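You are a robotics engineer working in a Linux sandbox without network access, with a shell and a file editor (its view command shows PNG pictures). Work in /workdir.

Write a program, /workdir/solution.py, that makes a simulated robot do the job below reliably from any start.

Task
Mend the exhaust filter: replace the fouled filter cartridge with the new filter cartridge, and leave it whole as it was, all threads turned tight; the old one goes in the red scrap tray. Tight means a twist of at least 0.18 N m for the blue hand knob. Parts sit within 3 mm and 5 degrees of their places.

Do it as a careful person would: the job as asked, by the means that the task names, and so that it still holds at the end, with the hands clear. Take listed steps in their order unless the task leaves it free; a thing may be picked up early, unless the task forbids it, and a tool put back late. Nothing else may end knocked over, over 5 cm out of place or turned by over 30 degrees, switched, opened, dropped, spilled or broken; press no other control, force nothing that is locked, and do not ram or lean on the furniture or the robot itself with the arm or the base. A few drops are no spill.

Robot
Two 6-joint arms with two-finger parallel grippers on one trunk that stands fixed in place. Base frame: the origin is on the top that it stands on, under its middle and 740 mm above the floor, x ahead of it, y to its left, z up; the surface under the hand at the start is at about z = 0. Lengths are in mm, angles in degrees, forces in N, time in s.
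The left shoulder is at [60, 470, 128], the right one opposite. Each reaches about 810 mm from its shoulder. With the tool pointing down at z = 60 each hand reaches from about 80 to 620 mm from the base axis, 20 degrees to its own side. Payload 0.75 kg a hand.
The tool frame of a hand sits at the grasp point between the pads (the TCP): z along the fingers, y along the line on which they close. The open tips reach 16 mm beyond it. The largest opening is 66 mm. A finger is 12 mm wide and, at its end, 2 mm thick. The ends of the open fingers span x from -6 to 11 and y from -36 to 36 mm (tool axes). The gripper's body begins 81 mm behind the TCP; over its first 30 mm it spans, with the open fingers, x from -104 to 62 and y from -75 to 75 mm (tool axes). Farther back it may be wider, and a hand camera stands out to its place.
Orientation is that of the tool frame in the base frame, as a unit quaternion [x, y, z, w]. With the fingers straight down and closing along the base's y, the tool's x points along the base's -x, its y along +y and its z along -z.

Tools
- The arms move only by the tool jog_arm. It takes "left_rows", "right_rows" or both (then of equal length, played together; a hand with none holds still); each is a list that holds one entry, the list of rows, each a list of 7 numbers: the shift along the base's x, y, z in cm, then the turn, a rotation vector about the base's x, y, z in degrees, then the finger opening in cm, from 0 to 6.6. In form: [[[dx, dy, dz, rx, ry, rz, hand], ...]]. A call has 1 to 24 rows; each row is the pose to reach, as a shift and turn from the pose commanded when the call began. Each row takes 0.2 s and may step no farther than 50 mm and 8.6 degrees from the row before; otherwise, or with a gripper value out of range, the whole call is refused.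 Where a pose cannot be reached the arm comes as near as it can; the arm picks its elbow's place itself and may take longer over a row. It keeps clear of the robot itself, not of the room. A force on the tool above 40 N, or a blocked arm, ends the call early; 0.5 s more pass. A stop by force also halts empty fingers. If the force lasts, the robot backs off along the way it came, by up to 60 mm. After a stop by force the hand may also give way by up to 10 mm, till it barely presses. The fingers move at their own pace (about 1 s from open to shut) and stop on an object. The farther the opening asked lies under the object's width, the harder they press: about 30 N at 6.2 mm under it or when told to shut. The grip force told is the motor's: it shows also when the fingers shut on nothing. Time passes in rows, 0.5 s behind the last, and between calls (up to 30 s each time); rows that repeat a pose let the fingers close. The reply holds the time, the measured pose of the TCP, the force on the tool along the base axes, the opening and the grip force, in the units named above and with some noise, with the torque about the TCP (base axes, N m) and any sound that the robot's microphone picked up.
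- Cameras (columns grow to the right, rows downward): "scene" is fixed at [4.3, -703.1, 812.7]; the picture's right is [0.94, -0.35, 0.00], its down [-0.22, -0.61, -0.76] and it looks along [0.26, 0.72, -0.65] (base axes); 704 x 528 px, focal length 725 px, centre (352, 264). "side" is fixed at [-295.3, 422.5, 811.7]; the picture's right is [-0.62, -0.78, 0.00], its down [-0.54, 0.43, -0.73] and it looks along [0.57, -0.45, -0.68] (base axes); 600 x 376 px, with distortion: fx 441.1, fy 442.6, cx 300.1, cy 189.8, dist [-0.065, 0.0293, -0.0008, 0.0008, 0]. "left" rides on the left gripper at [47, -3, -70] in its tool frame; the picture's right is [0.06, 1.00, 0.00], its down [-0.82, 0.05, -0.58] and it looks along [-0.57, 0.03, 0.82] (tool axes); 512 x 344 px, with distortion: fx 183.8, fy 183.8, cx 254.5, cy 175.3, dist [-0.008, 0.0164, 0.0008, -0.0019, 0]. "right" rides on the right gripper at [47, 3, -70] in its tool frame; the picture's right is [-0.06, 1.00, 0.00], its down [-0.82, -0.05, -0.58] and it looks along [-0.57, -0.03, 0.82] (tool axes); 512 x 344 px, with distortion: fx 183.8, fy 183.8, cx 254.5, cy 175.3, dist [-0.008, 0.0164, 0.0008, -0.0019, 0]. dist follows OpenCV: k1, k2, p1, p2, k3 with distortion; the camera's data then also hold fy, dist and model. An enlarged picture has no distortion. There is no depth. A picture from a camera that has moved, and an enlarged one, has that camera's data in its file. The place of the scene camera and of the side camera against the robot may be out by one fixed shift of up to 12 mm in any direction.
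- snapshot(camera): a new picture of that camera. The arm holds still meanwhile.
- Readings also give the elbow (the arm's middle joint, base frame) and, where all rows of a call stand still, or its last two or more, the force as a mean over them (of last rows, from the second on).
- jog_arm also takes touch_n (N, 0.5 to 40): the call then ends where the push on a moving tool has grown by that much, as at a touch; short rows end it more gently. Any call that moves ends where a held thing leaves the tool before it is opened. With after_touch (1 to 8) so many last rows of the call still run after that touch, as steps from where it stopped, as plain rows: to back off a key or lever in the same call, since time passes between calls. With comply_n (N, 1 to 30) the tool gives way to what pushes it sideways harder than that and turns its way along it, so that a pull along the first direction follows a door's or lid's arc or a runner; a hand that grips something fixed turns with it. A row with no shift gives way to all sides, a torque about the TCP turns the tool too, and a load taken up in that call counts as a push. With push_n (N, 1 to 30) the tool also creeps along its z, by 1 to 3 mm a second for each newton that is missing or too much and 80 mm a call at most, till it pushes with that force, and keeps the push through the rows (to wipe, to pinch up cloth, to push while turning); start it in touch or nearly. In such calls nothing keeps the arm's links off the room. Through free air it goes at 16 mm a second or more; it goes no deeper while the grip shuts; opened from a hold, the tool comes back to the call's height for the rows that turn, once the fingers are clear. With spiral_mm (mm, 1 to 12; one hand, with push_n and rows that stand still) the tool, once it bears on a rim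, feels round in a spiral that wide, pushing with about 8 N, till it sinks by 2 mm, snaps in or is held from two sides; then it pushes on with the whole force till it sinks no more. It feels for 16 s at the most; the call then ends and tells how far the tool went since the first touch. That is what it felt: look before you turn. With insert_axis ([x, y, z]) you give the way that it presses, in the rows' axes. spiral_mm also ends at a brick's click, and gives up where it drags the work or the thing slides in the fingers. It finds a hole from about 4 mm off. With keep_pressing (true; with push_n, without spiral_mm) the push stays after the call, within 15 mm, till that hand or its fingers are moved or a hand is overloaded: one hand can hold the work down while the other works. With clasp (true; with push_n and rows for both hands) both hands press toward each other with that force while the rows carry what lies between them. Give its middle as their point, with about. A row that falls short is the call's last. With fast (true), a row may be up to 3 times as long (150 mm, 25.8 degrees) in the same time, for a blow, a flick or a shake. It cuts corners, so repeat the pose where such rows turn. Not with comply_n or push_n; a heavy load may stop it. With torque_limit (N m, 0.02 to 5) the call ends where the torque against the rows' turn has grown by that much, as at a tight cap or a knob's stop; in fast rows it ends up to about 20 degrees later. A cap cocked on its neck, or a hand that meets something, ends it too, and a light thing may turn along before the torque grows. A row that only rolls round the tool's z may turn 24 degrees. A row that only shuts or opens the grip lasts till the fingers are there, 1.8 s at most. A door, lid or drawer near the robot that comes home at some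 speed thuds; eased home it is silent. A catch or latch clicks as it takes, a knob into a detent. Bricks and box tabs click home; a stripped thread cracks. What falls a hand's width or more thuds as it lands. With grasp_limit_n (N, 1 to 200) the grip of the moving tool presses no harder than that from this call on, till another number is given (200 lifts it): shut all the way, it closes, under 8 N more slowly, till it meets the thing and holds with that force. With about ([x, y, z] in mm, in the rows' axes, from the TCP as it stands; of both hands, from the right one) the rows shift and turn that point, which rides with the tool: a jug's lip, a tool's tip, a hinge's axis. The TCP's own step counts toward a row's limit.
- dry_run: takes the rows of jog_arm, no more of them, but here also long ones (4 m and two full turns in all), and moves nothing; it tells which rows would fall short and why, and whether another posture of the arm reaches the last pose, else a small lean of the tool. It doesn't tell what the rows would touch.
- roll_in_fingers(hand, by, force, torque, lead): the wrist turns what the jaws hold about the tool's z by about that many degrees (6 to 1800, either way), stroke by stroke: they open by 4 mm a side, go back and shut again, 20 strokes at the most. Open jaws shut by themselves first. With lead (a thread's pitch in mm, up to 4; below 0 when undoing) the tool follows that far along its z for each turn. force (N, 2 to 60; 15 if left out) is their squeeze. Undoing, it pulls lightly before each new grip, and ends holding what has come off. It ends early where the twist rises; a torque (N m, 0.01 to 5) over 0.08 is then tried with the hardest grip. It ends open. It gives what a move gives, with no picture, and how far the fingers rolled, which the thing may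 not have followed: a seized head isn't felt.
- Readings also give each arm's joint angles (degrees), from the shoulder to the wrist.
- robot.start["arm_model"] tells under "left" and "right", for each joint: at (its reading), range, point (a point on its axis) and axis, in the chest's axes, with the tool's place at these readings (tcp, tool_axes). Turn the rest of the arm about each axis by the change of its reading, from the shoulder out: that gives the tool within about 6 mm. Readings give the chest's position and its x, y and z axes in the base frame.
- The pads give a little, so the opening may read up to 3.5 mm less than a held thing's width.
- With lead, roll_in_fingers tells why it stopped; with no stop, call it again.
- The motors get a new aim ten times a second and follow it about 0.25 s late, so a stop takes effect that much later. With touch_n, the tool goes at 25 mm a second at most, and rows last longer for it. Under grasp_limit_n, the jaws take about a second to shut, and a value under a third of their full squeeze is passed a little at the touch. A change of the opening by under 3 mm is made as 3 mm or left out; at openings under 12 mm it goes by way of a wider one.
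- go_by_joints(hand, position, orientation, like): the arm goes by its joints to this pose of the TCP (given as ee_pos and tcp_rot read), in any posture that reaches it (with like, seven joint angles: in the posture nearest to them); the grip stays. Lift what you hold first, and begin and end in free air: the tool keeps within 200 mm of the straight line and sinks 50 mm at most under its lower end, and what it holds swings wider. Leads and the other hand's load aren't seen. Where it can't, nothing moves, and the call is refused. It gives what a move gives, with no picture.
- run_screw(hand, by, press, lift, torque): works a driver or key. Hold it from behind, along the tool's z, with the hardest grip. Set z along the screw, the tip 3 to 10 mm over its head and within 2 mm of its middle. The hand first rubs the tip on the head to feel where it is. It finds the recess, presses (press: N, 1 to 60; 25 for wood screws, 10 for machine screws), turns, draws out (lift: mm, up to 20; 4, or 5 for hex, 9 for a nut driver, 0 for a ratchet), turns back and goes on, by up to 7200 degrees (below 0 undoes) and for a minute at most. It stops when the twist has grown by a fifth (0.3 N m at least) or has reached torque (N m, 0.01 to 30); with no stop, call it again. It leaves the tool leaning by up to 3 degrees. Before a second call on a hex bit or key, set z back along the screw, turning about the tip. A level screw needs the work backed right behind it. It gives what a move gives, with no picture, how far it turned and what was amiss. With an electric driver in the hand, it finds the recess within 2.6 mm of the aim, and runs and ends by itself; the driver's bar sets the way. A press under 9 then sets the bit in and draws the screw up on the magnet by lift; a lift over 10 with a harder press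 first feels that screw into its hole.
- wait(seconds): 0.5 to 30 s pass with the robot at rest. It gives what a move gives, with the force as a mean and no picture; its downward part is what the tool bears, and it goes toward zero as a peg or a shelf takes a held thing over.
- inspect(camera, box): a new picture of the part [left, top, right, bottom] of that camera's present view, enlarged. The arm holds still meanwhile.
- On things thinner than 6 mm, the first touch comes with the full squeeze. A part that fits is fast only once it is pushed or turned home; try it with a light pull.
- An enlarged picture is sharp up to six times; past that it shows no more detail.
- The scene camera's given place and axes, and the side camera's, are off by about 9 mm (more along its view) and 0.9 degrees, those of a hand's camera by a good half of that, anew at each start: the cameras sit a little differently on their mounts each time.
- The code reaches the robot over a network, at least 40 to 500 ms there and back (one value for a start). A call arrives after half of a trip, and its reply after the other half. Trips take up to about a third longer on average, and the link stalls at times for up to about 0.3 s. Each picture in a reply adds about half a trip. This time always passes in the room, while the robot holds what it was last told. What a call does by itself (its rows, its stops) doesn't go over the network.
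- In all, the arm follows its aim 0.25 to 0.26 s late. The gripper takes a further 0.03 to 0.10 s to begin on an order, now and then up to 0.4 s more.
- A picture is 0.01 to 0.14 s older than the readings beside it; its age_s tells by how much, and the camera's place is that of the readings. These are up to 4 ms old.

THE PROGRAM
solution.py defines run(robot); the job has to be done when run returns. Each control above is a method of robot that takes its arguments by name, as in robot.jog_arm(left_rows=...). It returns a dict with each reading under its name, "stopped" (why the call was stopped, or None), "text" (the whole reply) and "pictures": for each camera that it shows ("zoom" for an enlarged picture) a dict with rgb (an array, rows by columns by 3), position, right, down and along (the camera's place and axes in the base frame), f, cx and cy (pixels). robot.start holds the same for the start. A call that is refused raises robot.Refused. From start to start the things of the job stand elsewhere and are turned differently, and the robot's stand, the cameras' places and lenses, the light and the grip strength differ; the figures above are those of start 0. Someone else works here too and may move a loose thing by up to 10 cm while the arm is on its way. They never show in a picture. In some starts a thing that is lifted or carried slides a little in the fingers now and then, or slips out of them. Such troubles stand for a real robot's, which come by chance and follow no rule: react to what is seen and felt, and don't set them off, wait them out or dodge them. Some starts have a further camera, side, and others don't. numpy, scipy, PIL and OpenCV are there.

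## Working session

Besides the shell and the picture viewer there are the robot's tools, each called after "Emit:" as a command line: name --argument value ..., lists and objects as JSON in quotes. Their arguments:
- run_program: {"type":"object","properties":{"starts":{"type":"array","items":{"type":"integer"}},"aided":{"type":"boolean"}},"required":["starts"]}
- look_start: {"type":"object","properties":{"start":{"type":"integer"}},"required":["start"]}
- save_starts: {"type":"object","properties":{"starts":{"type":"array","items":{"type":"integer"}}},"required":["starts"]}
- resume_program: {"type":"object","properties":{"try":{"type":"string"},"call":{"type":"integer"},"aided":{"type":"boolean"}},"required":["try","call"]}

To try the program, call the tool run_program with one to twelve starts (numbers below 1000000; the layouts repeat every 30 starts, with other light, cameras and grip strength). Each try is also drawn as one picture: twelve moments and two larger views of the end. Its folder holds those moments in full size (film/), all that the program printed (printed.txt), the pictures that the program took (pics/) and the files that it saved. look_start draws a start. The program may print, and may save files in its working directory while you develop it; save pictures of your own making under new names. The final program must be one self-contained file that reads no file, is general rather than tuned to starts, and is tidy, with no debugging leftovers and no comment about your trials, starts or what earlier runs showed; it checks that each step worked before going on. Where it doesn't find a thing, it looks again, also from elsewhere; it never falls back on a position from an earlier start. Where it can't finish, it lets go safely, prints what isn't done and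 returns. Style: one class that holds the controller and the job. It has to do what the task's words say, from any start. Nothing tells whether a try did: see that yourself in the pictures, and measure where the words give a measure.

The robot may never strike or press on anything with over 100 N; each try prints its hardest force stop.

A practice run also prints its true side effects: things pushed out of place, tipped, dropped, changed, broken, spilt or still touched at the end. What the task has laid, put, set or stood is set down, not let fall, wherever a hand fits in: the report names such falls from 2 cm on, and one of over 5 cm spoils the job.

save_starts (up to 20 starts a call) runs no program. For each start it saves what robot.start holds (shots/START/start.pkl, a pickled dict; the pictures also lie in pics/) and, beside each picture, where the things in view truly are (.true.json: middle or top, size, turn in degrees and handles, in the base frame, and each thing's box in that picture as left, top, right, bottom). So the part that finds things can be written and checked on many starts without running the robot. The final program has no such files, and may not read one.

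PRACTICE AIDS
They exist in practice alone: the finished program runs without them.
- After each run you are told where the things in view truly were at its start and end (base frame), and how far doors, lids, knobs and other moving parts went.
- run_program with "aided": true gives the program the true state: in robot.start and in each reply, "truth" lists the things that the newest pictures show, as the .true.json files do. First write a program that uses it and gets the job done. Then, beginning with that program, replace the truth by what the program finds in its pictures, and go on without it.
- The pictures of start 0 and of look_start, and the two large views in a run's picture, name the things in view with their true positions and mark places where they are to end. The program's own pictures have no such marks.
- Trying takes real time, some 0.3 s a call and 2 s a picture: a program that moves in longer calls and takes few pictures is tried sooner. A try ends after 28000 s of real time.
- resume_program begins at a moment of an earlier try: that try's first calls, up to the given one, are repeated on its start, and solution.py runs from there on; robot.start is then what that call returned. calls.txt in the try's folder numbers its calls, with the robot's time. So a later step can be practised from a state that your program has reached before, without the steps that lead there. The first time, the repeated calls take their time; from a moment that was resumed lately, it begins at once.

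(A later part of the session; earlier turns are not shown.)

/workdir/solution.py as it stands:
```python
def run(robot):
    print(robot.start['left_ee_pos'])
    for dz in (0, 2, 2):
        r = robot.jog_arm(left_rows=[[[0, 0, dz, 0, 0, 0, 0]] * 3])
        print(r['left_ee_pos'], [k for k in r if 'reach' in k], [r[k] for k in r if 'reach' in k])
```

```bash
cd /workdir; ls; cat build.sh; wc -l src/*; cat src/p1_geometry.py
```

```text
L
__pycache__
build.sh
dev
pics
runs
shots
solution.py
src
src_v1
start0
tab.py
v
#!/bin/bash
cd /workdir/src; cat p1_geometry.py p2_parts.py p4_job.py "$@" > ../solution.py; python3 -m py_compile ../solution.py
  136 src/d1.py
  424 src/p1_geometry.py
  134 src/p2_parts.py
  879 src/p4_job.py
    9 src/r1.py
   28 src/r2.py
   37 src/r3.py
   87 src/t1.py
   86 src/t2.py
 1820 total
"""Replaces the cartridge of an exhaust filter with a two-armed robot.

Lengths are in mm and angles in degrees. A pose is a 4 x 4 matrix; a part's own frame has its
origin in the middle of its foot and z along its axis.
"""
from contextlib import suppress
from types import SimpleNamespace as Record

import cv2
import numpy as np
from numpy.linalg import inv, norm
from scipy import ndimage
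from scipy.optimize import least_squares
from scipy.spatial.transform import Rotation

UP = np.array([0.0, 0.0, 1.0])


# ------------------------------------------------------------------ poses

def unit(v):
    return np.asarray(v, float) / norm(v, axis=-1, keepdims=True)


def wrap(angle, period=360.0):
    return (angle + period / 2) % period - period / 2


def turn(rotvec):
    return Rotation.from_rotvec(np.array(rotvec, float), degrees=True).as_matrix()


def turn_of(R):
    return Rotation.from_matrix(R).as_rotvec(degrees=True)


def frame(p=(0, 0, 0), R=np.eye(3)):
    T = np.eye(4)
    T[:3, :3], T[:3, 3] = R, p
    return T


def upright(p, yaw=0.0):
    return frame(p, turn(yaw * UP))


def raised(T, height):
    return frame(height * UP) @ T


def put(T, points):
    return np.asarray(points, float) @ T[:3, :3].T + T[:3, 3]


def yaw_of(T):
    return np.degrees(np.arctan2(T[1, 0] - T[0, 1], T[0, 0] + T[1, 1]))


def lean_of(T):
    return np.degrees(np.arccos(np.clip(T[2, 2], -1, 1)))


def stands(T):
    return lean_of(T) < 20


def lies(T):
    return 20 <= lean_of(T) <= 160


def heading_of(T):
    """The direction towards which the pose's z leans."""
    return np.degrees(np.arctan2(T[1, 2], T[0, 2]))


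def spun(T, yaw):
    """T turned about the vertical through its origin."""
    return frame(T[:3, 3], turn(yaw * UP) @ T[:3, :3])


def nudged(T, change, pivot=(0, 0, 0)):
    """T shifted by change[:3] and turned by change[3:] about its own axes through its point pivot."""
    R = turn(change[3:])
    return frame(change[:3]) @ T @ frame(pivot - R @ pivot, R)


def change_to(T, other, pivot=(0, 0, 0)):
    """The change with which nudged takes T to the other pose."""
    return np.r_[put(other, pivot) - put(T, pivot), turn_of(T[:3, :3].T @ other[:3, :3])]


def pointing(p, yaw=0.0, tilt=0.0):
    """A tool pose with the fingers down, their tips swung by tilt towards the heading yaw."""
    return frame(p, turn(yaw * UP) @ turn([0, 180 - tilt, 0]))


# ------------------------------------------------------------------ arms

def arm_pose(arm, q):
    """The tool pose at these joint angles: waist, shoulder, elbow, forearm roll, wrist, roll."""
    upper = Rotation.from_euler("ZY", q[:2], degrees=True).as_matrix()
    fore = upper @ turn([0, q[2], 0])
    hand = fore @ Rotation.from_euler("ZYZ", q[3:], degrees=True).as_matrix()
    return frame(arm.shoulder + arm.links @ [upper[:, 2], fore[:, 2], hand[:, 2]], hand)


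def arm_joints(arm, T):
    """The joint angles for a tool pose, elbow up; out of reach, the elbow comes out straight."""
    upper, fore, hand = arm.links
    x, y, z = wrist = T[:3, 3] - hand * T[:3, 2] - arm.shoulder
    bend = np.arccos(np.clip((wrist @ wrist - upper ** 2 - fore ** 2) / (2 * upper * fore), -1, 1))
    lean = np.arctan2(np.hypot(x, y), z) - np.arctan2(fore * np.sin(bend), upper + fore * np.cos(bend))
    waist = np.arctan2(y, x)
    rest = Rotation.from_euler("ZY", [waist, lean + bend]).inv() * Rotation.from_matrix(T[:3, :3])
    return np.degrees([waist, lean, bend, *rest.as_euler("ZYZ")])


def reach_margin(arm, T):
    """By how many degrees the joints keep inside the range in which the arm is steady."""
    q = arm_joints(arm, T)
    return min(*(q - [-170, -60, 22, -120, 20, -168]), *([170, 90, 140, 120, 122, 168] - q))


def wrist_line(arm, T):
    """Points along the middle of the wrist and of the outer forearm."""
    q = arm_joints(arm, T)
    fore = Rotation.from_euler("ZY", [q[0], q[1] + q[2]], degrees=True).apply(UP)
    wrist = put(T, -arm.links[2] * UP)
    return wrist - np.array([*(T[:3, 2] * d for d in (-80, -40, 0)), *(fore * d for d in (40, 80, 120))])


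def tilt_cost(tilt):
    return abs(tilt) / 2 + tilt ** 2 / 60


def eased(length):
    """Shares of a way that is this many full steps long, starting and ending gently."""
    steps = [0.35, 0.7, *[1] * int(np.ceil(length - 2.3)), 0.7, 0.4, 0.15] if length > 1 else \
        [0.6, 0.3, 0.1] if length > 0.3 else [1]
    return np.cumsum(steps) / np.sum(steps)


# ------------------------------------------------------------------ pictures

ANY, BRIGHT = np.zeros(3), np.full(3, 1 / 3)
BLUE, RED, YELLOW = np.array([[-0.8, -0.2, 1.0], [1.0, -0.7, -0.3], [0.5, 0.5, -1.0]])


def view_of(picture):
    """A picture with its lens and the pose of its camera."""
    axes = np.column_stack([picture["right"], picture["down"], picture["along"]])
    return Record(rgb=np.asarray(picture["rgb"], np.float32), size=np.array(picture["rgb"].shape[1::-1]),
                  f=np.array([picture["f"], picture.get("fy", picture["f"])], float),
                  centre=np.array([picture["cx"], picture["cy"]], float) - 0.5,
                  dist=np.array(picture.get("dist", [0] * 5), float),
                  pose=frame(picture["position"], Rotation.from_matrix(axes).as_matrix()),
                  clear=np.ones(picture["rgb"].shape[:2], np.uint8))


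def project(view, points):
    q = (np.asarray(points, float) - view.pose[:3, 3]) @ view.pose[:3, :3]
    x, y = (np.clip(q[..., i] / np.maximum(q[..., 2], 1e-3), -3, 3) for i in range(2))
    k1, k2, p1, p2, k3 = view.dist
    r2 = x * x + y * y
    gain = 1 + r2 * (k1 + r2 * (k2 + r2 * k3))
    return np.stack([x * gain + 2 * p1 * x * y + p2 * (r2 + 2 * x * x),
                     y * gain + p1 * (r2 + 2 * y * y) + 2 * p2 * x * y], -1) * view.f + view.centre


def point_at(view, pixel, height):
    """The point at this height that the pixel shows."""
    flat = cv2.undistortPoints(((pixel - view.centre) / view.f).reshape(1, 1, 2), np.eye(3), view.dist)
    ray = view.pose[:3, :3] @ np.append(flat, 1)
    return view.pose[:3, 3] + ray * (height - view.pose[2, 3]) / min(ray[2], -0.05)


def scale_at(view, point):
    """Pixels to the millimetre at this point."""
    return view.f[0] / max((point - view.pose[:3, 3]) @ view.pose[:3, 2], 1.0)


def inside(view, pixels, margin=0):
    return np.all((pixels >= margin) & (pixels <= view.size - 1 - margin), axis=-1)


def sample(view, pixels):
    at = [pixels[..., 1], pixels[..., 0]]
    return np.stack([ndimage.map_coordinates(view.rgb[..., c], at, order=1, mode="nearest")
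                     for c in range(3)], -1)


def tint(rgb, colour):
    """How strongly pixels lean to this colour, whatever their brightness."""
    return rgb @ colour / (rgb.mean(-1) + 15)


def blank(view, corners):
    """Marks the part of the picture that the solid with these corners covers."""
    cv2.fillConvexPoly(view.clear, cv2.convexHull(np.rint(project(view, corners)).astype(np.int32)), 0)


def visible(view, points, others=()):
    """Which points are in the picture and not behind the fingers or the other (shape, pose) pairs."""
    pixels = project(view, points)
    column, row = np.moveaxis(np.clip(np.rint(pixels).astype(int), 0, view.size - 1), -1, 0)
    seen = inside(view, pixels, 3) & (view.clear[row, column] > 0)
    for shape, pose in others:
        seen &= ~hidden(shape, put(inv(pose), points), put(inv(pose), view.pose[:3, 3]), 1.5)
    return seen


# ------------------------------------------------------------------ shapes
# An edge is a row of 12: point, tangent, outward direction, and the colour that drops going outward.
# A body is a turned solid, given by rows of (z, radius, depth of its lobes) from the foot up.

LOBES = 7


def edges_of(points, tangents, outward, colour):
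    return np.hstack(np.broadcast_arrays(points, tangents, outward, colour))


def line(a, b, count, outward, colour):
    return edges_of(np.linspace(a, b, count), unit(np.subtract(b, a)), np.array(outward), colour)


def circle(radius, z, count, colour):
    a = np.linspace(0, 2 * np.pi, count, endpoint=False)
    radial = np.c_[np.cos(a), np.sin(a), 0 * a]
    return edges_of(radial * radius + z * UP, np.cross(UP, radial), radial, colour)


def shape_of(body, colour=ANY, marks=(), leans=(0,)):
    """A body, the colour of its outline, further edges that go with it, and the leans at which it can rest."""
    body = np.array([(*row, 0)[:3] for row in body], float)
    return Record(body=body, colour=colour, marks=np.vstack([np.zeros((0, 12)), *marks]), leans=leans,
                  length=body[-1, 0], middle=body[[0, -1], 0].mean() * UP)


def surround(shape, pose, margin):
    """Points all round the shape at this pose, with this many mm to spare."""
    rings = [circle(radius + margin, z, 12, ANY)[:, :3] for z, radius, _ in shape.body]
    return put(pose, np.vstack([*rings, shape.marks[:, :3] + margin * shape.marks[:, 6:9]]))


def lowest(shape, pose):
    return surround(shape, pose, 0)[:, 2].min()


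def resting(shape, spot, R):
    """The pose at which the shape, turned by R, rests with its middle over the spot."""
    return frame(spot - R @ shape.middle * (1, 1, 0) - lowest(shape, frame(R=R)) * UP, R)


def rests(shape, spot, lean, headings):
    """The poses at which the shape rests over the spot, leaning towards each of the headings."""
    return [resting(shape, spot, turn(heading * UP) @ turn([0, lean, 0]))
            for heading in (headings if lean % 180 else [0])]


def laid(shape, grip, spot, lean):
    """A held shape at rest over the spot, leaning about the line on which the fingers close, hand uppermost."""
    hinge = unit(grip[1, :3] * (1, 1, 0))
    return min((resting(shape, spot, turn(side * lean * hinge)) for side in (-1, 1)),
               key=lambda pose: (pose @ inv(grip))[2, 2])


def turned(shape, poses):
    """The poses, and for a lobed shape also its other turns about its axis."""
    yaws = np.arange(0, 360 / LOBES, 10.3) if shape.body[:, 2].any() else [0]
    return [pose @ upright((0, 0, 0), yaw) for pose in poses for yaw in yaws]


def lobed(radius, depth, angle):
    return radius - depth * (1 - np.cos(LOBES * angle)) / 2


def hidden(shape, points, eye, margin=-0.35):
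    """Which points the shape's body, grown by the margin, hides from the eye."""
    heights = shape.body[:, 0]
    z = np.unique(np.r_[heights, np.arange(heights[0], heights[-1], 2.0)])
    rise = eye[2] - points[:, 2:]
    share = (z - points[:, 2:]) / np.where(np.abs(rise) < 1e-6, 1e-6, rise)
    x, y = (points[:, i, None] + share * (eye[i] - points[:, i, None]) for i in range(2))
    radius, depth = (np.interp(z, heights, shape.body[:, i]) for i in (1, 2))
    within = np.hypot(x, y) < lobed(radius, depth, np.arctan2(y, x)) + margin
    return np.any(within & (share > 0.002) & (share < 1), axis=1)


def outline(shape, eye):
    """The edges along which the body's surface turns away from the eye."""
    count = LOBES * int(np.clip(shape.body[:, 1].max(), 4, 16))
    a = np.linspace(0, 2 * np.pi, count, endpoint=False)
    z, radius, depth = (shape.body[:, i, None] for i in range(3))

    def surface(angle):
        r = lobed(radius, depth, angle)
        return np.stack([r * np.cos(angle), r * np.sin(angle), z + 0 * angle], -1)

    rings, along = surface(a), unit(surface(a + 1e-3) - surface(a - 1e-3))
    sides = unit(np.cross(along[:-1] + along[1:], np.diff(rings, axis=0)))
    top = np.broadcast_to(UP, (1, count, 3))
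    faces = np.concatenate([-top, sides, top])
    facing = np.sum(faces * (eye - np.concatenate([rings[:1], rings])), -1)
    rim = (facing[:-1] > 0) != (facing[1:] > 0)
    edges = [edges_of(rings[rim], along[rim], (faces[:-1] + faces[1:])[rim], shape.colour)]
    for i, k in zip(*np.nonzero((facing[1:-1] > 0) != np.roll(facing[1:-1] > 0, -1, axis=1))):
        n = (k + 1) % count
        share = facing[i + 1, k] / (facing[i + 1, k] - facing[i + 1, n])
        low, high = (rings[j, k] + share * (rings[j, n] - rings[j, k]) for j in (i, i + 1))
        if norm(high - low) > 6:
            edges.append(line(low, high, int(norm(high - low) / 3), sides[i, k], shape.colour))
    return np.vstack(edges)


# ------------------------------------------------------------------ fitting shapes to pictures

def edges_in(view, shape, pose, others):
    """The shape's edges that show in the picture: their rows, pixels and outward normals there,
    a choice of them that is evenly spaced, and the share of the shape that they make up."""
    eye = put(inv(pose), view.pose[:3, 3])
    rows = np.vstack([shape.marks, outline(shape, eye)])
    rows = rows[~hidden(shape, rows[:, :3], eye)]
    at, ahead, out = (project(view, put(pose, rows[:, :3] + 0.01 * d)) for d in (0, rows[:, 3:6], rows[:, 6:9]))
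    across = unit(ahead - at + 1e-12)[:, ::-1] * [1, -1]
    across *= np.where(np.sum(across * (out - at), -1) < 0, -1, 1)[:, None]
    even = np.zeros(len(rows), bool)
    even[np.unique(np.rint(at / (2.5 * scale_at(view, put(pose, shape.middle)))) @ [1, 1e4], return_index=True)[1]] = True
    seen = visible(view, put(pose, rows[:, :3]), others)
    return Record(rows=rows[seen], at=at[seen], across=across[seen], even=even[seen], shown=seen[even].mean())


def contrast(drop, colours):
    """How much of its edge's colour a drop in red, green and blue holds; any change counts for ANY."""
    return np.where(colours.any(-1), np.maximum(np.sum(drop * colours, -1), 0), np.sqrt(np.mean(drop ** 2, -1)))


def search(view, shape, poses, span, others=()):
    """Slides the shape over the picture by up to span mm from each pose; the outcomes, best first."""
    scale = scale_at(view, put(poses[len(poses) // 2], shape.middle))
    stride = max(1, int(scale * 0.7))
    blurred = cv2.GaussianBlur(view.rgb, (0, 0), 0.5 + 0.6 * stride)
    floor = 0.012 * blurred.mean(-1, keepdims=True) + 0.8
    slopes = np.stack([cv2.Sobel(blurred, cv2.CV_32F, *d) / 8 / floor for d in ((1, 0), (0, 1))], -2)
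    outcomes = []
    for pose in poses:
        edges = edges_in(view, shape, pose, others)
        if len(edges.at) < 30:
            continue
        middle = put(pose, shape.middle)
        count = int(span * scale_at(view, middle) / stride) + 1
        shifts = stride * np.mgrid[-count:count + 1, -count:count + 1].reshape(2, -1).T
        chosen = np.flatnonzero(edges.even)
        chosen = chosen[::1 + len(chosen) // 110]
        column, row = (np.clip(np.rint(edges.at[chosen, i, None]).astype(int) + shifts[:, i], 0, view.size[i] - 1)
                       for i in range(2))
        axes = np.stack([-edges.across[chosen], edges.across[chosen, ::-1] * [1, -1]], 1).astype(np.float32)
        drops, colours = axes[:, None] @ slopes[row, column], edges.rows[chosen, None, 9:].astype(np.float32)
        crossing = contrast(drops[:, :, 0], colours)
        skew = np.maximum(contrast(drops[:, :, 1], colours), contrast(-drops[:, :, 1], colours))
        score = np.mean((crossing - skew) / (crossing + skew + 1), axis=0) * min(1, edges.shown / 0.8)
        moved = point_at(view, project(view, middle) + shifts[score.argmax()], middle[2])
        outcomes.append(Record(score=score.max(), pose=frame(moved - middle) @ pose))
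    return sorted(outcomes, key=lambda outcome: -outcome.score)


def nearest_steps(view, edges, reach):
    """For each edge point, how far along its normal the picture shows that edge, and how surely."""
    at, across = edges.at, edges.across
    blur = min(1.6, 0.6 + reach / 8)
    offsets = np.arange(-np.ceil(reach + 2 * blur + 1), np.ceil(reach + 2 * blur + 1) + 0.1, 0.5)
    grid = at[:, None] + offsets[:, None] * across[:, None]
    strip = sum(sample(view, grid + s * across[:, None, ::-1] * [1, -1]) for s in (-1.2, 0, 1.2)) / 3
    drop = -2 * ndimage.gaussian_filter1d(strip, 2 * blur, axis=1, order=1, mode="nearest")
    strength = contrast(drop, edges.rows[:, None, 9:]) / (0.012 * ndimage.gaussian_filter1d(strip.mean(-1), 4) + 0.8)
    inner = strength[:, 1:-1]
    peaks = (inner >= strength[:, :-2]) & (inner > strength[:, 2:]) & (np.abs(offsets[1:-1]) <= reach)
    k = 1 + np.argmax(peaks * np.sqrt(inner) * np.exp(-0.7 * (offsets[1:-1] / reach) ** 2), axis=1)
    low, top, high = (strength[np.arange(len(k)), k + d] for d in (-1, 0, 1))
    found = offsets[k] + 0.25 * np.clip((low - high) / np.minimum(low - 2 * top + high, -1e-6), -1, 1)
    return found, np.clip(top - 0.6, 0, 2) / 2 * peaks.any(1)


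def fit(view, shape, prior, spread, others=(), start=None, reaches=(3, 2, 1.2, 0.8, 0.6)):
    """The pose near the prior at which the shape's edges meet the picture's.

    spread is how far the prior may be out, as a change for nudged. The result holds the pose, the
    share of the shape that is in view, the share of that which the picture bears out, and the
    weight of what the picture alone tells.
    """
    x = np.zeros(6) if start is None else change_to(prior, start, shape.middle)
    stiffness = np.diag(1 / np.square(spread, dtype=float))

    def placed(change):
        return nudged(prior, change, shape.middle)

    def depths(change):
        return np.sum(project(view, put(placed(change), edges.rows[:, :3])) * edges.across, -1)

    for reach in reaches:
        edges = edges_in(view, shape, placed(x), others)
        if len(edges.at) < 20:
            return Record(pose=prior, support=0.0, shown=0.0)
        reach = max(2.0, reach * scale_at(view, put(placed(x), shape.middle)))
        found, trust = nearest_steps(view, edges, reach)
        miss = -found
        J = np.column_stack([depths(x + 0.01 * d) - depths(x) for d in np.eye(6)]) / 0.01
        for width in np.geomspace(reach / 1.5, max(0.6, reach / 4), 5):
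            weighted = J.T * 0.5 * trust / (1 + (miss / width) ** 2) ** 2
            step = np.linalg.solve(weighted @ J + stiffness, weighted @ miss + stiffness @ x)
            x, miss = x - step, miss - J @ step
    good = (np.abs(miss) < max(1.0, 0.5 * reach)) & (trust > 0.15)
    return Record(pose=placed(x), support=good[edges.even].mean(), shown=edges.shown, weight=weighted @ J, points=edges.rows[:, :3], good=good)


def match(view, shape, priors, span, spread, others=()):
    """Searches for the shape within span mm of the priors and fits it; the best of up to three fits."""
    best = Record(pose=priors[0], support=0.0, shown=0.0)
    for found in search(view, shape, priors, span, others)[:3]:
        seen = fit(view, shape, found.pose, spread, others)
        best = seen if seen.support > best.support else best
        if best.support > 0.78:
            break
    return best
```

```bash
cd /workdir; cat src/p2_parts.py; cat src/d1.py; cat src/r1.py; cat src/r3.py
```

```text
# ------------------------------------------------------------------ the things of the job

SEAT, RIM, KNOB_SEAT, THREAD_TOP, ROD_TIP, PITCH = 46.0, 52.0, 138.0, 143.7, 147.2, 1.0
TRAY_SIZE, TRAY_FLOOR, TRAY_RIM = np.array([150.0, 120.0]), 4.0, 35.0


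def plate_edges(x=33.33, y=61.5, z=4.7):
    """The top edges of the filter's foot plate, but for where the pipes cross them."""
    sides = [line((s * x, 2 - y, z), (s * x, y - 2, z), 60, (s, 0, 0), BRIGHT) for s in (-1, 1)]
    ends = [line((t * 17, s * y, z), (t * (x - 2), s * y, z), 10, (0, s, 0), BRIGHT)
            for s in (-1, 1) for t in (-1, 1)]
    return sides + ends


BASE = shape_of([(56, 3), (ROD_TIP - 0.7, 3), (ROD_TIP, 2.3)], ANY, [*plate_edges(), circle(21.5, SEAT, 60, -RED)])
CUP = shape_of([(5, 30), (SEAT - 1, 30)])
KNOB = shape_of([(0, 9), (12.29, 9), (12.3, 16.63, 2.47), (13.67, 18, 2.47), (23.63, 18, 2.47),
                 (25, 16.63, 2.47)], BLUE, leans=(0, 57, 90, 180))
DOME = shape_of([(0, 24.2), (82.7, 24.2), (87.8, 22.7), (91, 18), (92, 3.8)], ANY,
                [circle(3.8, 92, 40, -BRIGHT), circle(18.1, 91.1, 70, ANY), circle(22.5, 0, 60, ANY)], (0, 90, 180))
CARTRIDGE = shape_of([(0, 15.8), (0.8, 16.55), (65, 16.35), (65.1, 16.55), (73.3, 16.55), (74, 15.9)], ANY,
                     [circle(3.65, 74, 60, -BRIGHT)], (0, 90))


def finger_corners(side, opening, margin=0):
    """Corners of the solid that holds one finger with its links, in the tool frame."""
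    return [(x, side * (opening / 2 + y), z) for z, back, front, thick in ((17, -7, 11, 4), (-60, -22, 22, 65))
            for x in (back - margin / 2, front + margin / 2) for y in (-margin, thick + margin)]


def hand_points(opening):
    """Points on the fingers, the camera and the body of a gripper, in the tool frame; the tips come first."""
    fingers = [(x * (8 + 0.18 * d) + 2, y * (opening / 2 + 3 + 0.45 * d), 16 - d)
               for d in range(0, 90, 12) for x in (-1, 1) for y in (-1, 1)]
    camera = [(x, y, -66) for x in (35, 72) for y in (-25, 0, 25)]
    body = [(x, y, -81) for x in np.linspace(-104, 75, 8) for y in np.linspace(-75, 75, 7)]
    return np.array(fingers + camera + body)


# ------------------------------------------------------------------ maps of the table

CELL = 4.0
TABLE = np.stack(np.meshgrid(np.arange(-140, 680, CELL), np.arange(-600, 600, CELL), 0.0, indexing="ij"), -1)[:, :, 0]


def distances_from(point):
    return norm(TABLE[..., :2] - point[:2], axis=-1)


def top_view(view, mask, height=0.0, others=()):
    """A mask of the picture laid out over the table's cells, as it would lie at this height."""
    points = TABLE + height * UP
    pixels = project(view, points).astype(np.float32)
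    cells = cv2.remap(mask.astype(np.uint8), pixels, None, cv2.INTER_NEAREST) > 0
    cells[cells] = visible(view, points[cells], others)
    return cells


def tray_in(views):
    """The pose of the red patch that is most like the scrap tray in size, and how unlike it is."""
    best = Record(pose=None, unlike=1.0)
    for view in views:
        red = top_view(view, tint(cv2.GaussianBlur(view.rgb, (0, 0), 1), RED) > 0.8, 25)
        labels, count = ndimage.label(ndimage.binary_closing(red, iterations=4))
        for label in range(1, count + 1):
            centre, sides, yaw = cv2.minAreaRect(TABLE[labels == label][:, :2].astype(np.float32))
            unlike = norm(np.sort(sides)[::-1] / TRAY_SIZE - 1)
            if unlike < best.unlike:
                best = Record(pose=upright([*centre, 0], yaw + 90 * (sides[0] < sides[1])), unlike=unlike)
    return best


def beyond(pose, size, points):
    """How far the points lie outside the rectangle of this size round the pose; negative inside."""
    return np.max(np.abs(put(inv(pose), points)[..., :2]) - np.divide(size, 2), axis=-1)


def is_brown(view, pose):
    """Whether the cartridge at this pose has the colour of a fouled one."""
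    points = put(pose, np.vstack([circle(10, z, 12, ANY)[:, :3] for z in (55, 65, 74)]))
    return np.median(tint(sample(view, project(view, points)), np.array([1, 0, -1]))) > 0.38


def guesses(views, shape, lean, spot, reach, others):
    """Places within reach of the spot over which the shape may be resting at this lean, likeliest first."""
    step = 14 if lean else 9
    tiles = TABLE[::step, ::step][distances_from(spot)[::step, ::step] < reach]
    found = []
    for view in views:
        poses = [pose for tile in tiles[visible(view, tiles + 25 * UP)]
                 for pose in rests(shape, tile, lean, range(0, 180, 12))]
        found += search(view, shape, poses, 0.6 * step * CELL, others)[:30] if poses else []
    places = []
    for guess in sorted(found, key=lambda guess: -guess.score):
        place = put(guess.pose, shape.middle) * (1, 1, 0)
        if all(norm(place - other) > 25 for other in places):
            places.append(place)
    return places


def bare_pixels(view):
    """The pixels that show plain table, and those that show the black of the robot."""
    logs = np.log(cv2.GaussianBlur(view.rgb, (0, 0), 1.3) + 12)
    light = logs.mean(-1, keepdims=True)
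    layers = np.dstack([light, 3 * (logs - light)])
    slope = norm(np.dstack([cv2.Sobel(layers, cv2.CV_32F, *d) / 8 for d in ((1, 0), (0, 1))]), axis=-1)
    clear = view.clear > 0
    smooth = clear & (slope < max(0.016, 2.8 * np.percentile(slope[clear], 30)))
    usual = np.median(layers[smooth], axis=0)
    black = ndimage.binary_opening(layers[..., 0] < usual[0] - 0.75, iterations=3)
    labels, _ = ndimage.label(ndimage.binary_opening(smooth & ~black, iterations=2, border_value=1))
    wide = np.bincount(labels.ravel()) > 0.035 * clear.sum()
    grey = norm(layers[..., 1:] - usual[1:], axis=-1) < 0.3
    return (labels > 0) & wide[labels] & grey, ndimage.binary_dilation(black, iterations=4)


def clutter_heights(taken):
    """Heights to allow for over the cells that something unknown covers; wide things may be tall."""
    wide = ndimage.distance_transform_edt(taken) * CELL > 14
    whole = ndimage.distance_transform_edt(~wide) * CELL < 14 + 30
    depth = ndimage.distance_transform_edt(whole) * CELL - 30
    return np.where(depth > 0, np.minimum(2.2 * depth + 20, 275), 0)


def clearance_field(heights):
    """For each cell and each level above it, the distance to the nearest thing."""
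    return ndimage.distance_transform_edt(np.arange(0, 340, 8.0) >= heights[..., None], sampling=(CELL, CELL, 8))


def clearance(field, points):
    index = (points - TABLE[0, 0]) / (CELL, CELL, 8)
    return ndimage.map_coordinates(field, index.T, order=1, mode="nearest").min()


import pickle, time
from PIL import Image
np.set_printoptions(precision=2, suppress=True, linewidth=170)


def overlay(v, fits, s=1):
    im = cv2.resize(np.clip(v.rgb + (v.clear[..., None] == 0) * np.array([0, 15, 30]), 0, 255).astype(np.uint8), None, fx=s, fy=s, interpolation=cv2.INTER_CUBIC)
    for f in fits:
        for p, g in zip((f[0] + .5) * s, f[1]):
            cv2.circle(im, (int(p[0]), int(p[1])), 0 if s == 1 else 1, (0, 255, 0) if g else (255, 0, 0), -1)
    return im


class Counter:
    def __init__(self, robot, n=0): self.robot, self.n, self.start, self.Refused = robot, n, robot.start, robot.Refused

    def __getattr__(self, name):
        def call(**k):
            self.n += 1
            return getattr(self.robot, name)(**k)
        return call


LOG = open('log.txt', 'w', buffering=1)
def log(*a): print(*a, file=LOG)


_match = match
JOB = []
def match(view, shape, priors, span, spread, others=()):
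    r = _match(view, shape, priors, span, spread, others)
    self, prior = JOB[0], priors[len(priors) // 2]
    name = [n for n in ('KNOB', 'BASE', 'DOME', 'CARTRIDGE') if globals()[n] is shape][0]
    if hasattr(r, 'points'):
        view.fits.append((project(view, put(r.pose, r.points)), r.good))
    Image.fromarray(overlay(view, view.fits[-2:])).save('o%03d.jpg' % view.number, quality=92)
    if self.verbose:
        log('  v%d %s sup %.2f sh %.2f d %s at %s lean %.1f' % (view.number, name, r.support, r.shown, change_to(prior, r.pose, shape.middle)[:3].round(1), r.pose[:3, 3].round(1), lean_of(r.pose)))
        pickle.dump(dict(rgb=view.rgb.astype(np.uint8), f=view.f, centre=view.centre, dist=view.dist, pose=view.pose, clear=view.clear, name=name, priors=priors, others=others, held=view.held, base=self.base, fit=r.pose, spread=spread, span=span), open('m%03d.pkl' % view.number, 'wb'))
    return r


class Dev(FilterJob):
    def __init__(self, robot):
        super().__init__(robot); JOB.append(self)

    def turn_knob(self, arm, angle, *a, **k):
        r = super().turn_knob(arm, angle, *a, **k)
        if abs(angle) < 100: log('  turn %.0f q %.0f twist %.2f z %.2f' % (angle, arm.q[5], arm.twist, self.knob.pose[2, 3]))
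        return r

    def find_tray(self, *a):
        super().find_tray(*a); log('  tray', self.tray[:2, 3], round(yaw_of(self.tray)))

    def recover(self, part):
        import sys; log('RECOVER', repr(sys.exception()), self.robot.n); 'dropped' in repr(sys.exception()) or print('>', sys.exception())
        self.dump('recover'); super().recover(part)

    count = 0
    t = 0

    def read(self, reply):
        super().read(reply)
        self.t = reply['t']; self.reply = reply
        if reply['stopped']: log('   STOP %.0f:' % self.t, reply['stopped'][:140])
        for line in reply['text'].split('\n'):
            if 'sound' in line.lower() or 'heard' in line.lower(): log('   SOUND %.0f' % self.t, line[:160])

    def look(self, arm, points=None):
        v = super().look(arm, points)
        self.count += 1; v.number = self.count; v.fits = []
        v.held = arm.held.name if arm.held else None
        if points is None and self.verbose: pickle.dump(dict(rgb=v.rgb.astype(np.uint8), f=v.f, centre=v.centre, dist=v.dist, pose=v.pose, clear=v.clear), open('s%03d.pkl' % v.number, 'wb'))
        return v

    verbose = False

    def find_filter(self, views):
        if not super().find_filter(views): return False
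        for a in self.arms: log(a.name, a.offsets, change_to(a.nominal_mount, a.mount))
        log('base', self.base[:2, 3], 'sightings', len(self.sightings))
        self.verbose = True
        for v in views: pickle.dump(dict(rgb=v.rgb.astype(np.uint8), f=v.f, centre=v.centre, dist=v.dist, pose=self.camera_of(v), clear=v.clear), open('s%03d.pkl' % v.number, 'wb'))
        return True

    def settle(self, arm, goal, point=(0, 0, 0), *a, **k):
        n = self.robot.n
        ok = super().settle(arm, goal, point, *a, **k)
        log('  settle', ok, self.robot.n - n, change_to(goal, self.tool(arm), point)[:5].round(1), 'z %.0f' % goal[2, 3])
        return ok

    def press(self, arm, goal, depth, *a, **k):
        r = super().press(arm, goal, depth, *a, **k)
        log('  press %.0f short %.1f' % (depth, r), change_to(goal, self.tool(arm))[:3], 'F', arm.force, 'foot', self.pose_of(arm.held)[:3, 3] if arm.held else '')
        return r

    def plan_pick(self, part, place):
        t = time.process_time()
        arm, yaw, tilt = super().plan_pick(part, place)
        log('  plan', part.name, arm.name, put(part.pose, part.shape.middle), 'lean %.0f tilt %.0f yaw %.0f cpu %.1f' % (lean_of(part.pose), tilt, yaw, time.process_time() - t))
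        return arm, yaw, tilt

    def locate(self, part, *a):
        t = time.process_time()
        log('LOCATE', part.name, self.robot.n)
        super().locate(part, *a)
        log('  located', put(part.pose, part.shape.middle), 'lean %.0f heading %.0f low %.1f cpu %.1f' % (lean_of(part.pose), heading_of(part.pose), lowest(part.shape, part.pose), time.process_time() - t))

    def set_down(self, arm, place):
        T = place @ inv(arm.grip)
        log('  set_down', place[:3, 3], 'lean %.0f tool tilt %.0f' % (lean_of(place), 180 - lean_of(T)))
        return super().set_down(arm, place)

    def set_fingers(self, arm, opening, *a):
        super().set_fingers(arm, opening, *a)
        if opening == 0: log('  width %.1f' % arm.width)

    def dump(self, name):
        robot, self.robot = self.robot, None
        sightings, self.sightings = self.sightings, []
        pickle.dump({k: v for k, v in self.__dict__.items() if k != 'clutter_field'}, open('state_%s_%d.pkl' % (name, robot.n), 'wb'))
        self.robot, self.sightings = robot, sightings


def traced(name):
    def method(self, *a, **k):
        log('%s  call %d t %.0f' % (name.upper(), self.robot.n, self.t), *[x.name for x in a if hasattr(x, 'name')])
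        self.dump(name)
        return getattr(FilterJob, name)(self, *a, **k)
    setattr(Dev, name, method)


for _name in ('unscrew', 'pick', 'set_aside', 'scrap', 'thread', 'screw', 'tighten'):
    if hasattr(FilterJob, _name): traced(_name)


def run(robot):
    j = Dev(Counter(robot))
    try:
        j.work()
    except Exception as e:
        import traceback; traceback.print_exc(file=LOG); print('FAILED', repr(e))
    j.dump('end')


class Dropper(Dev):
    def __init__(self, robot):
        super().__init__(robot)
        self.rng = np.random.default_rng(int(abs(robot.start['left_ee_pos'][0] * 1000)))
        self.dropped = set()

    def lift(self, arm):
        super().lift(arm)
        part = arm.held
        key = (part.name, self.on_rod(part.pose))
        if key in self.dropped or key in DROP_NOT: return
        self.dropped.add(key)
        r = self.rng
        if not (part is self.knob and key[1]):
            place = self.free_place(arm, part)
            h = r.uniform(35, 70)
            T = raised(place, h) @ inv(arm.grip)
            self.travel(arm, T)
            self.slide(arm, nudged(T, np.r_[0, 0, 0, 0, r.uniform(18, 32), 0]))
        log('DROP', part.name, self.pose_of(part)[:3, 3])
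        part.pose, arm.held = self.pose_of(part), None
        self.set_fingers(arm, OPEN)
        raise LookupError('dropped ' + part.name)


DROP_NOT = [('dome', True)]


def run(robot):
    j = Dropper(Counter(robot))
    try:
        j.work()
    except Exception as e:
        import traceback; traceback.print_exc(file=LOG); print('FAILED', repr(e))
    j.dump('end')
```

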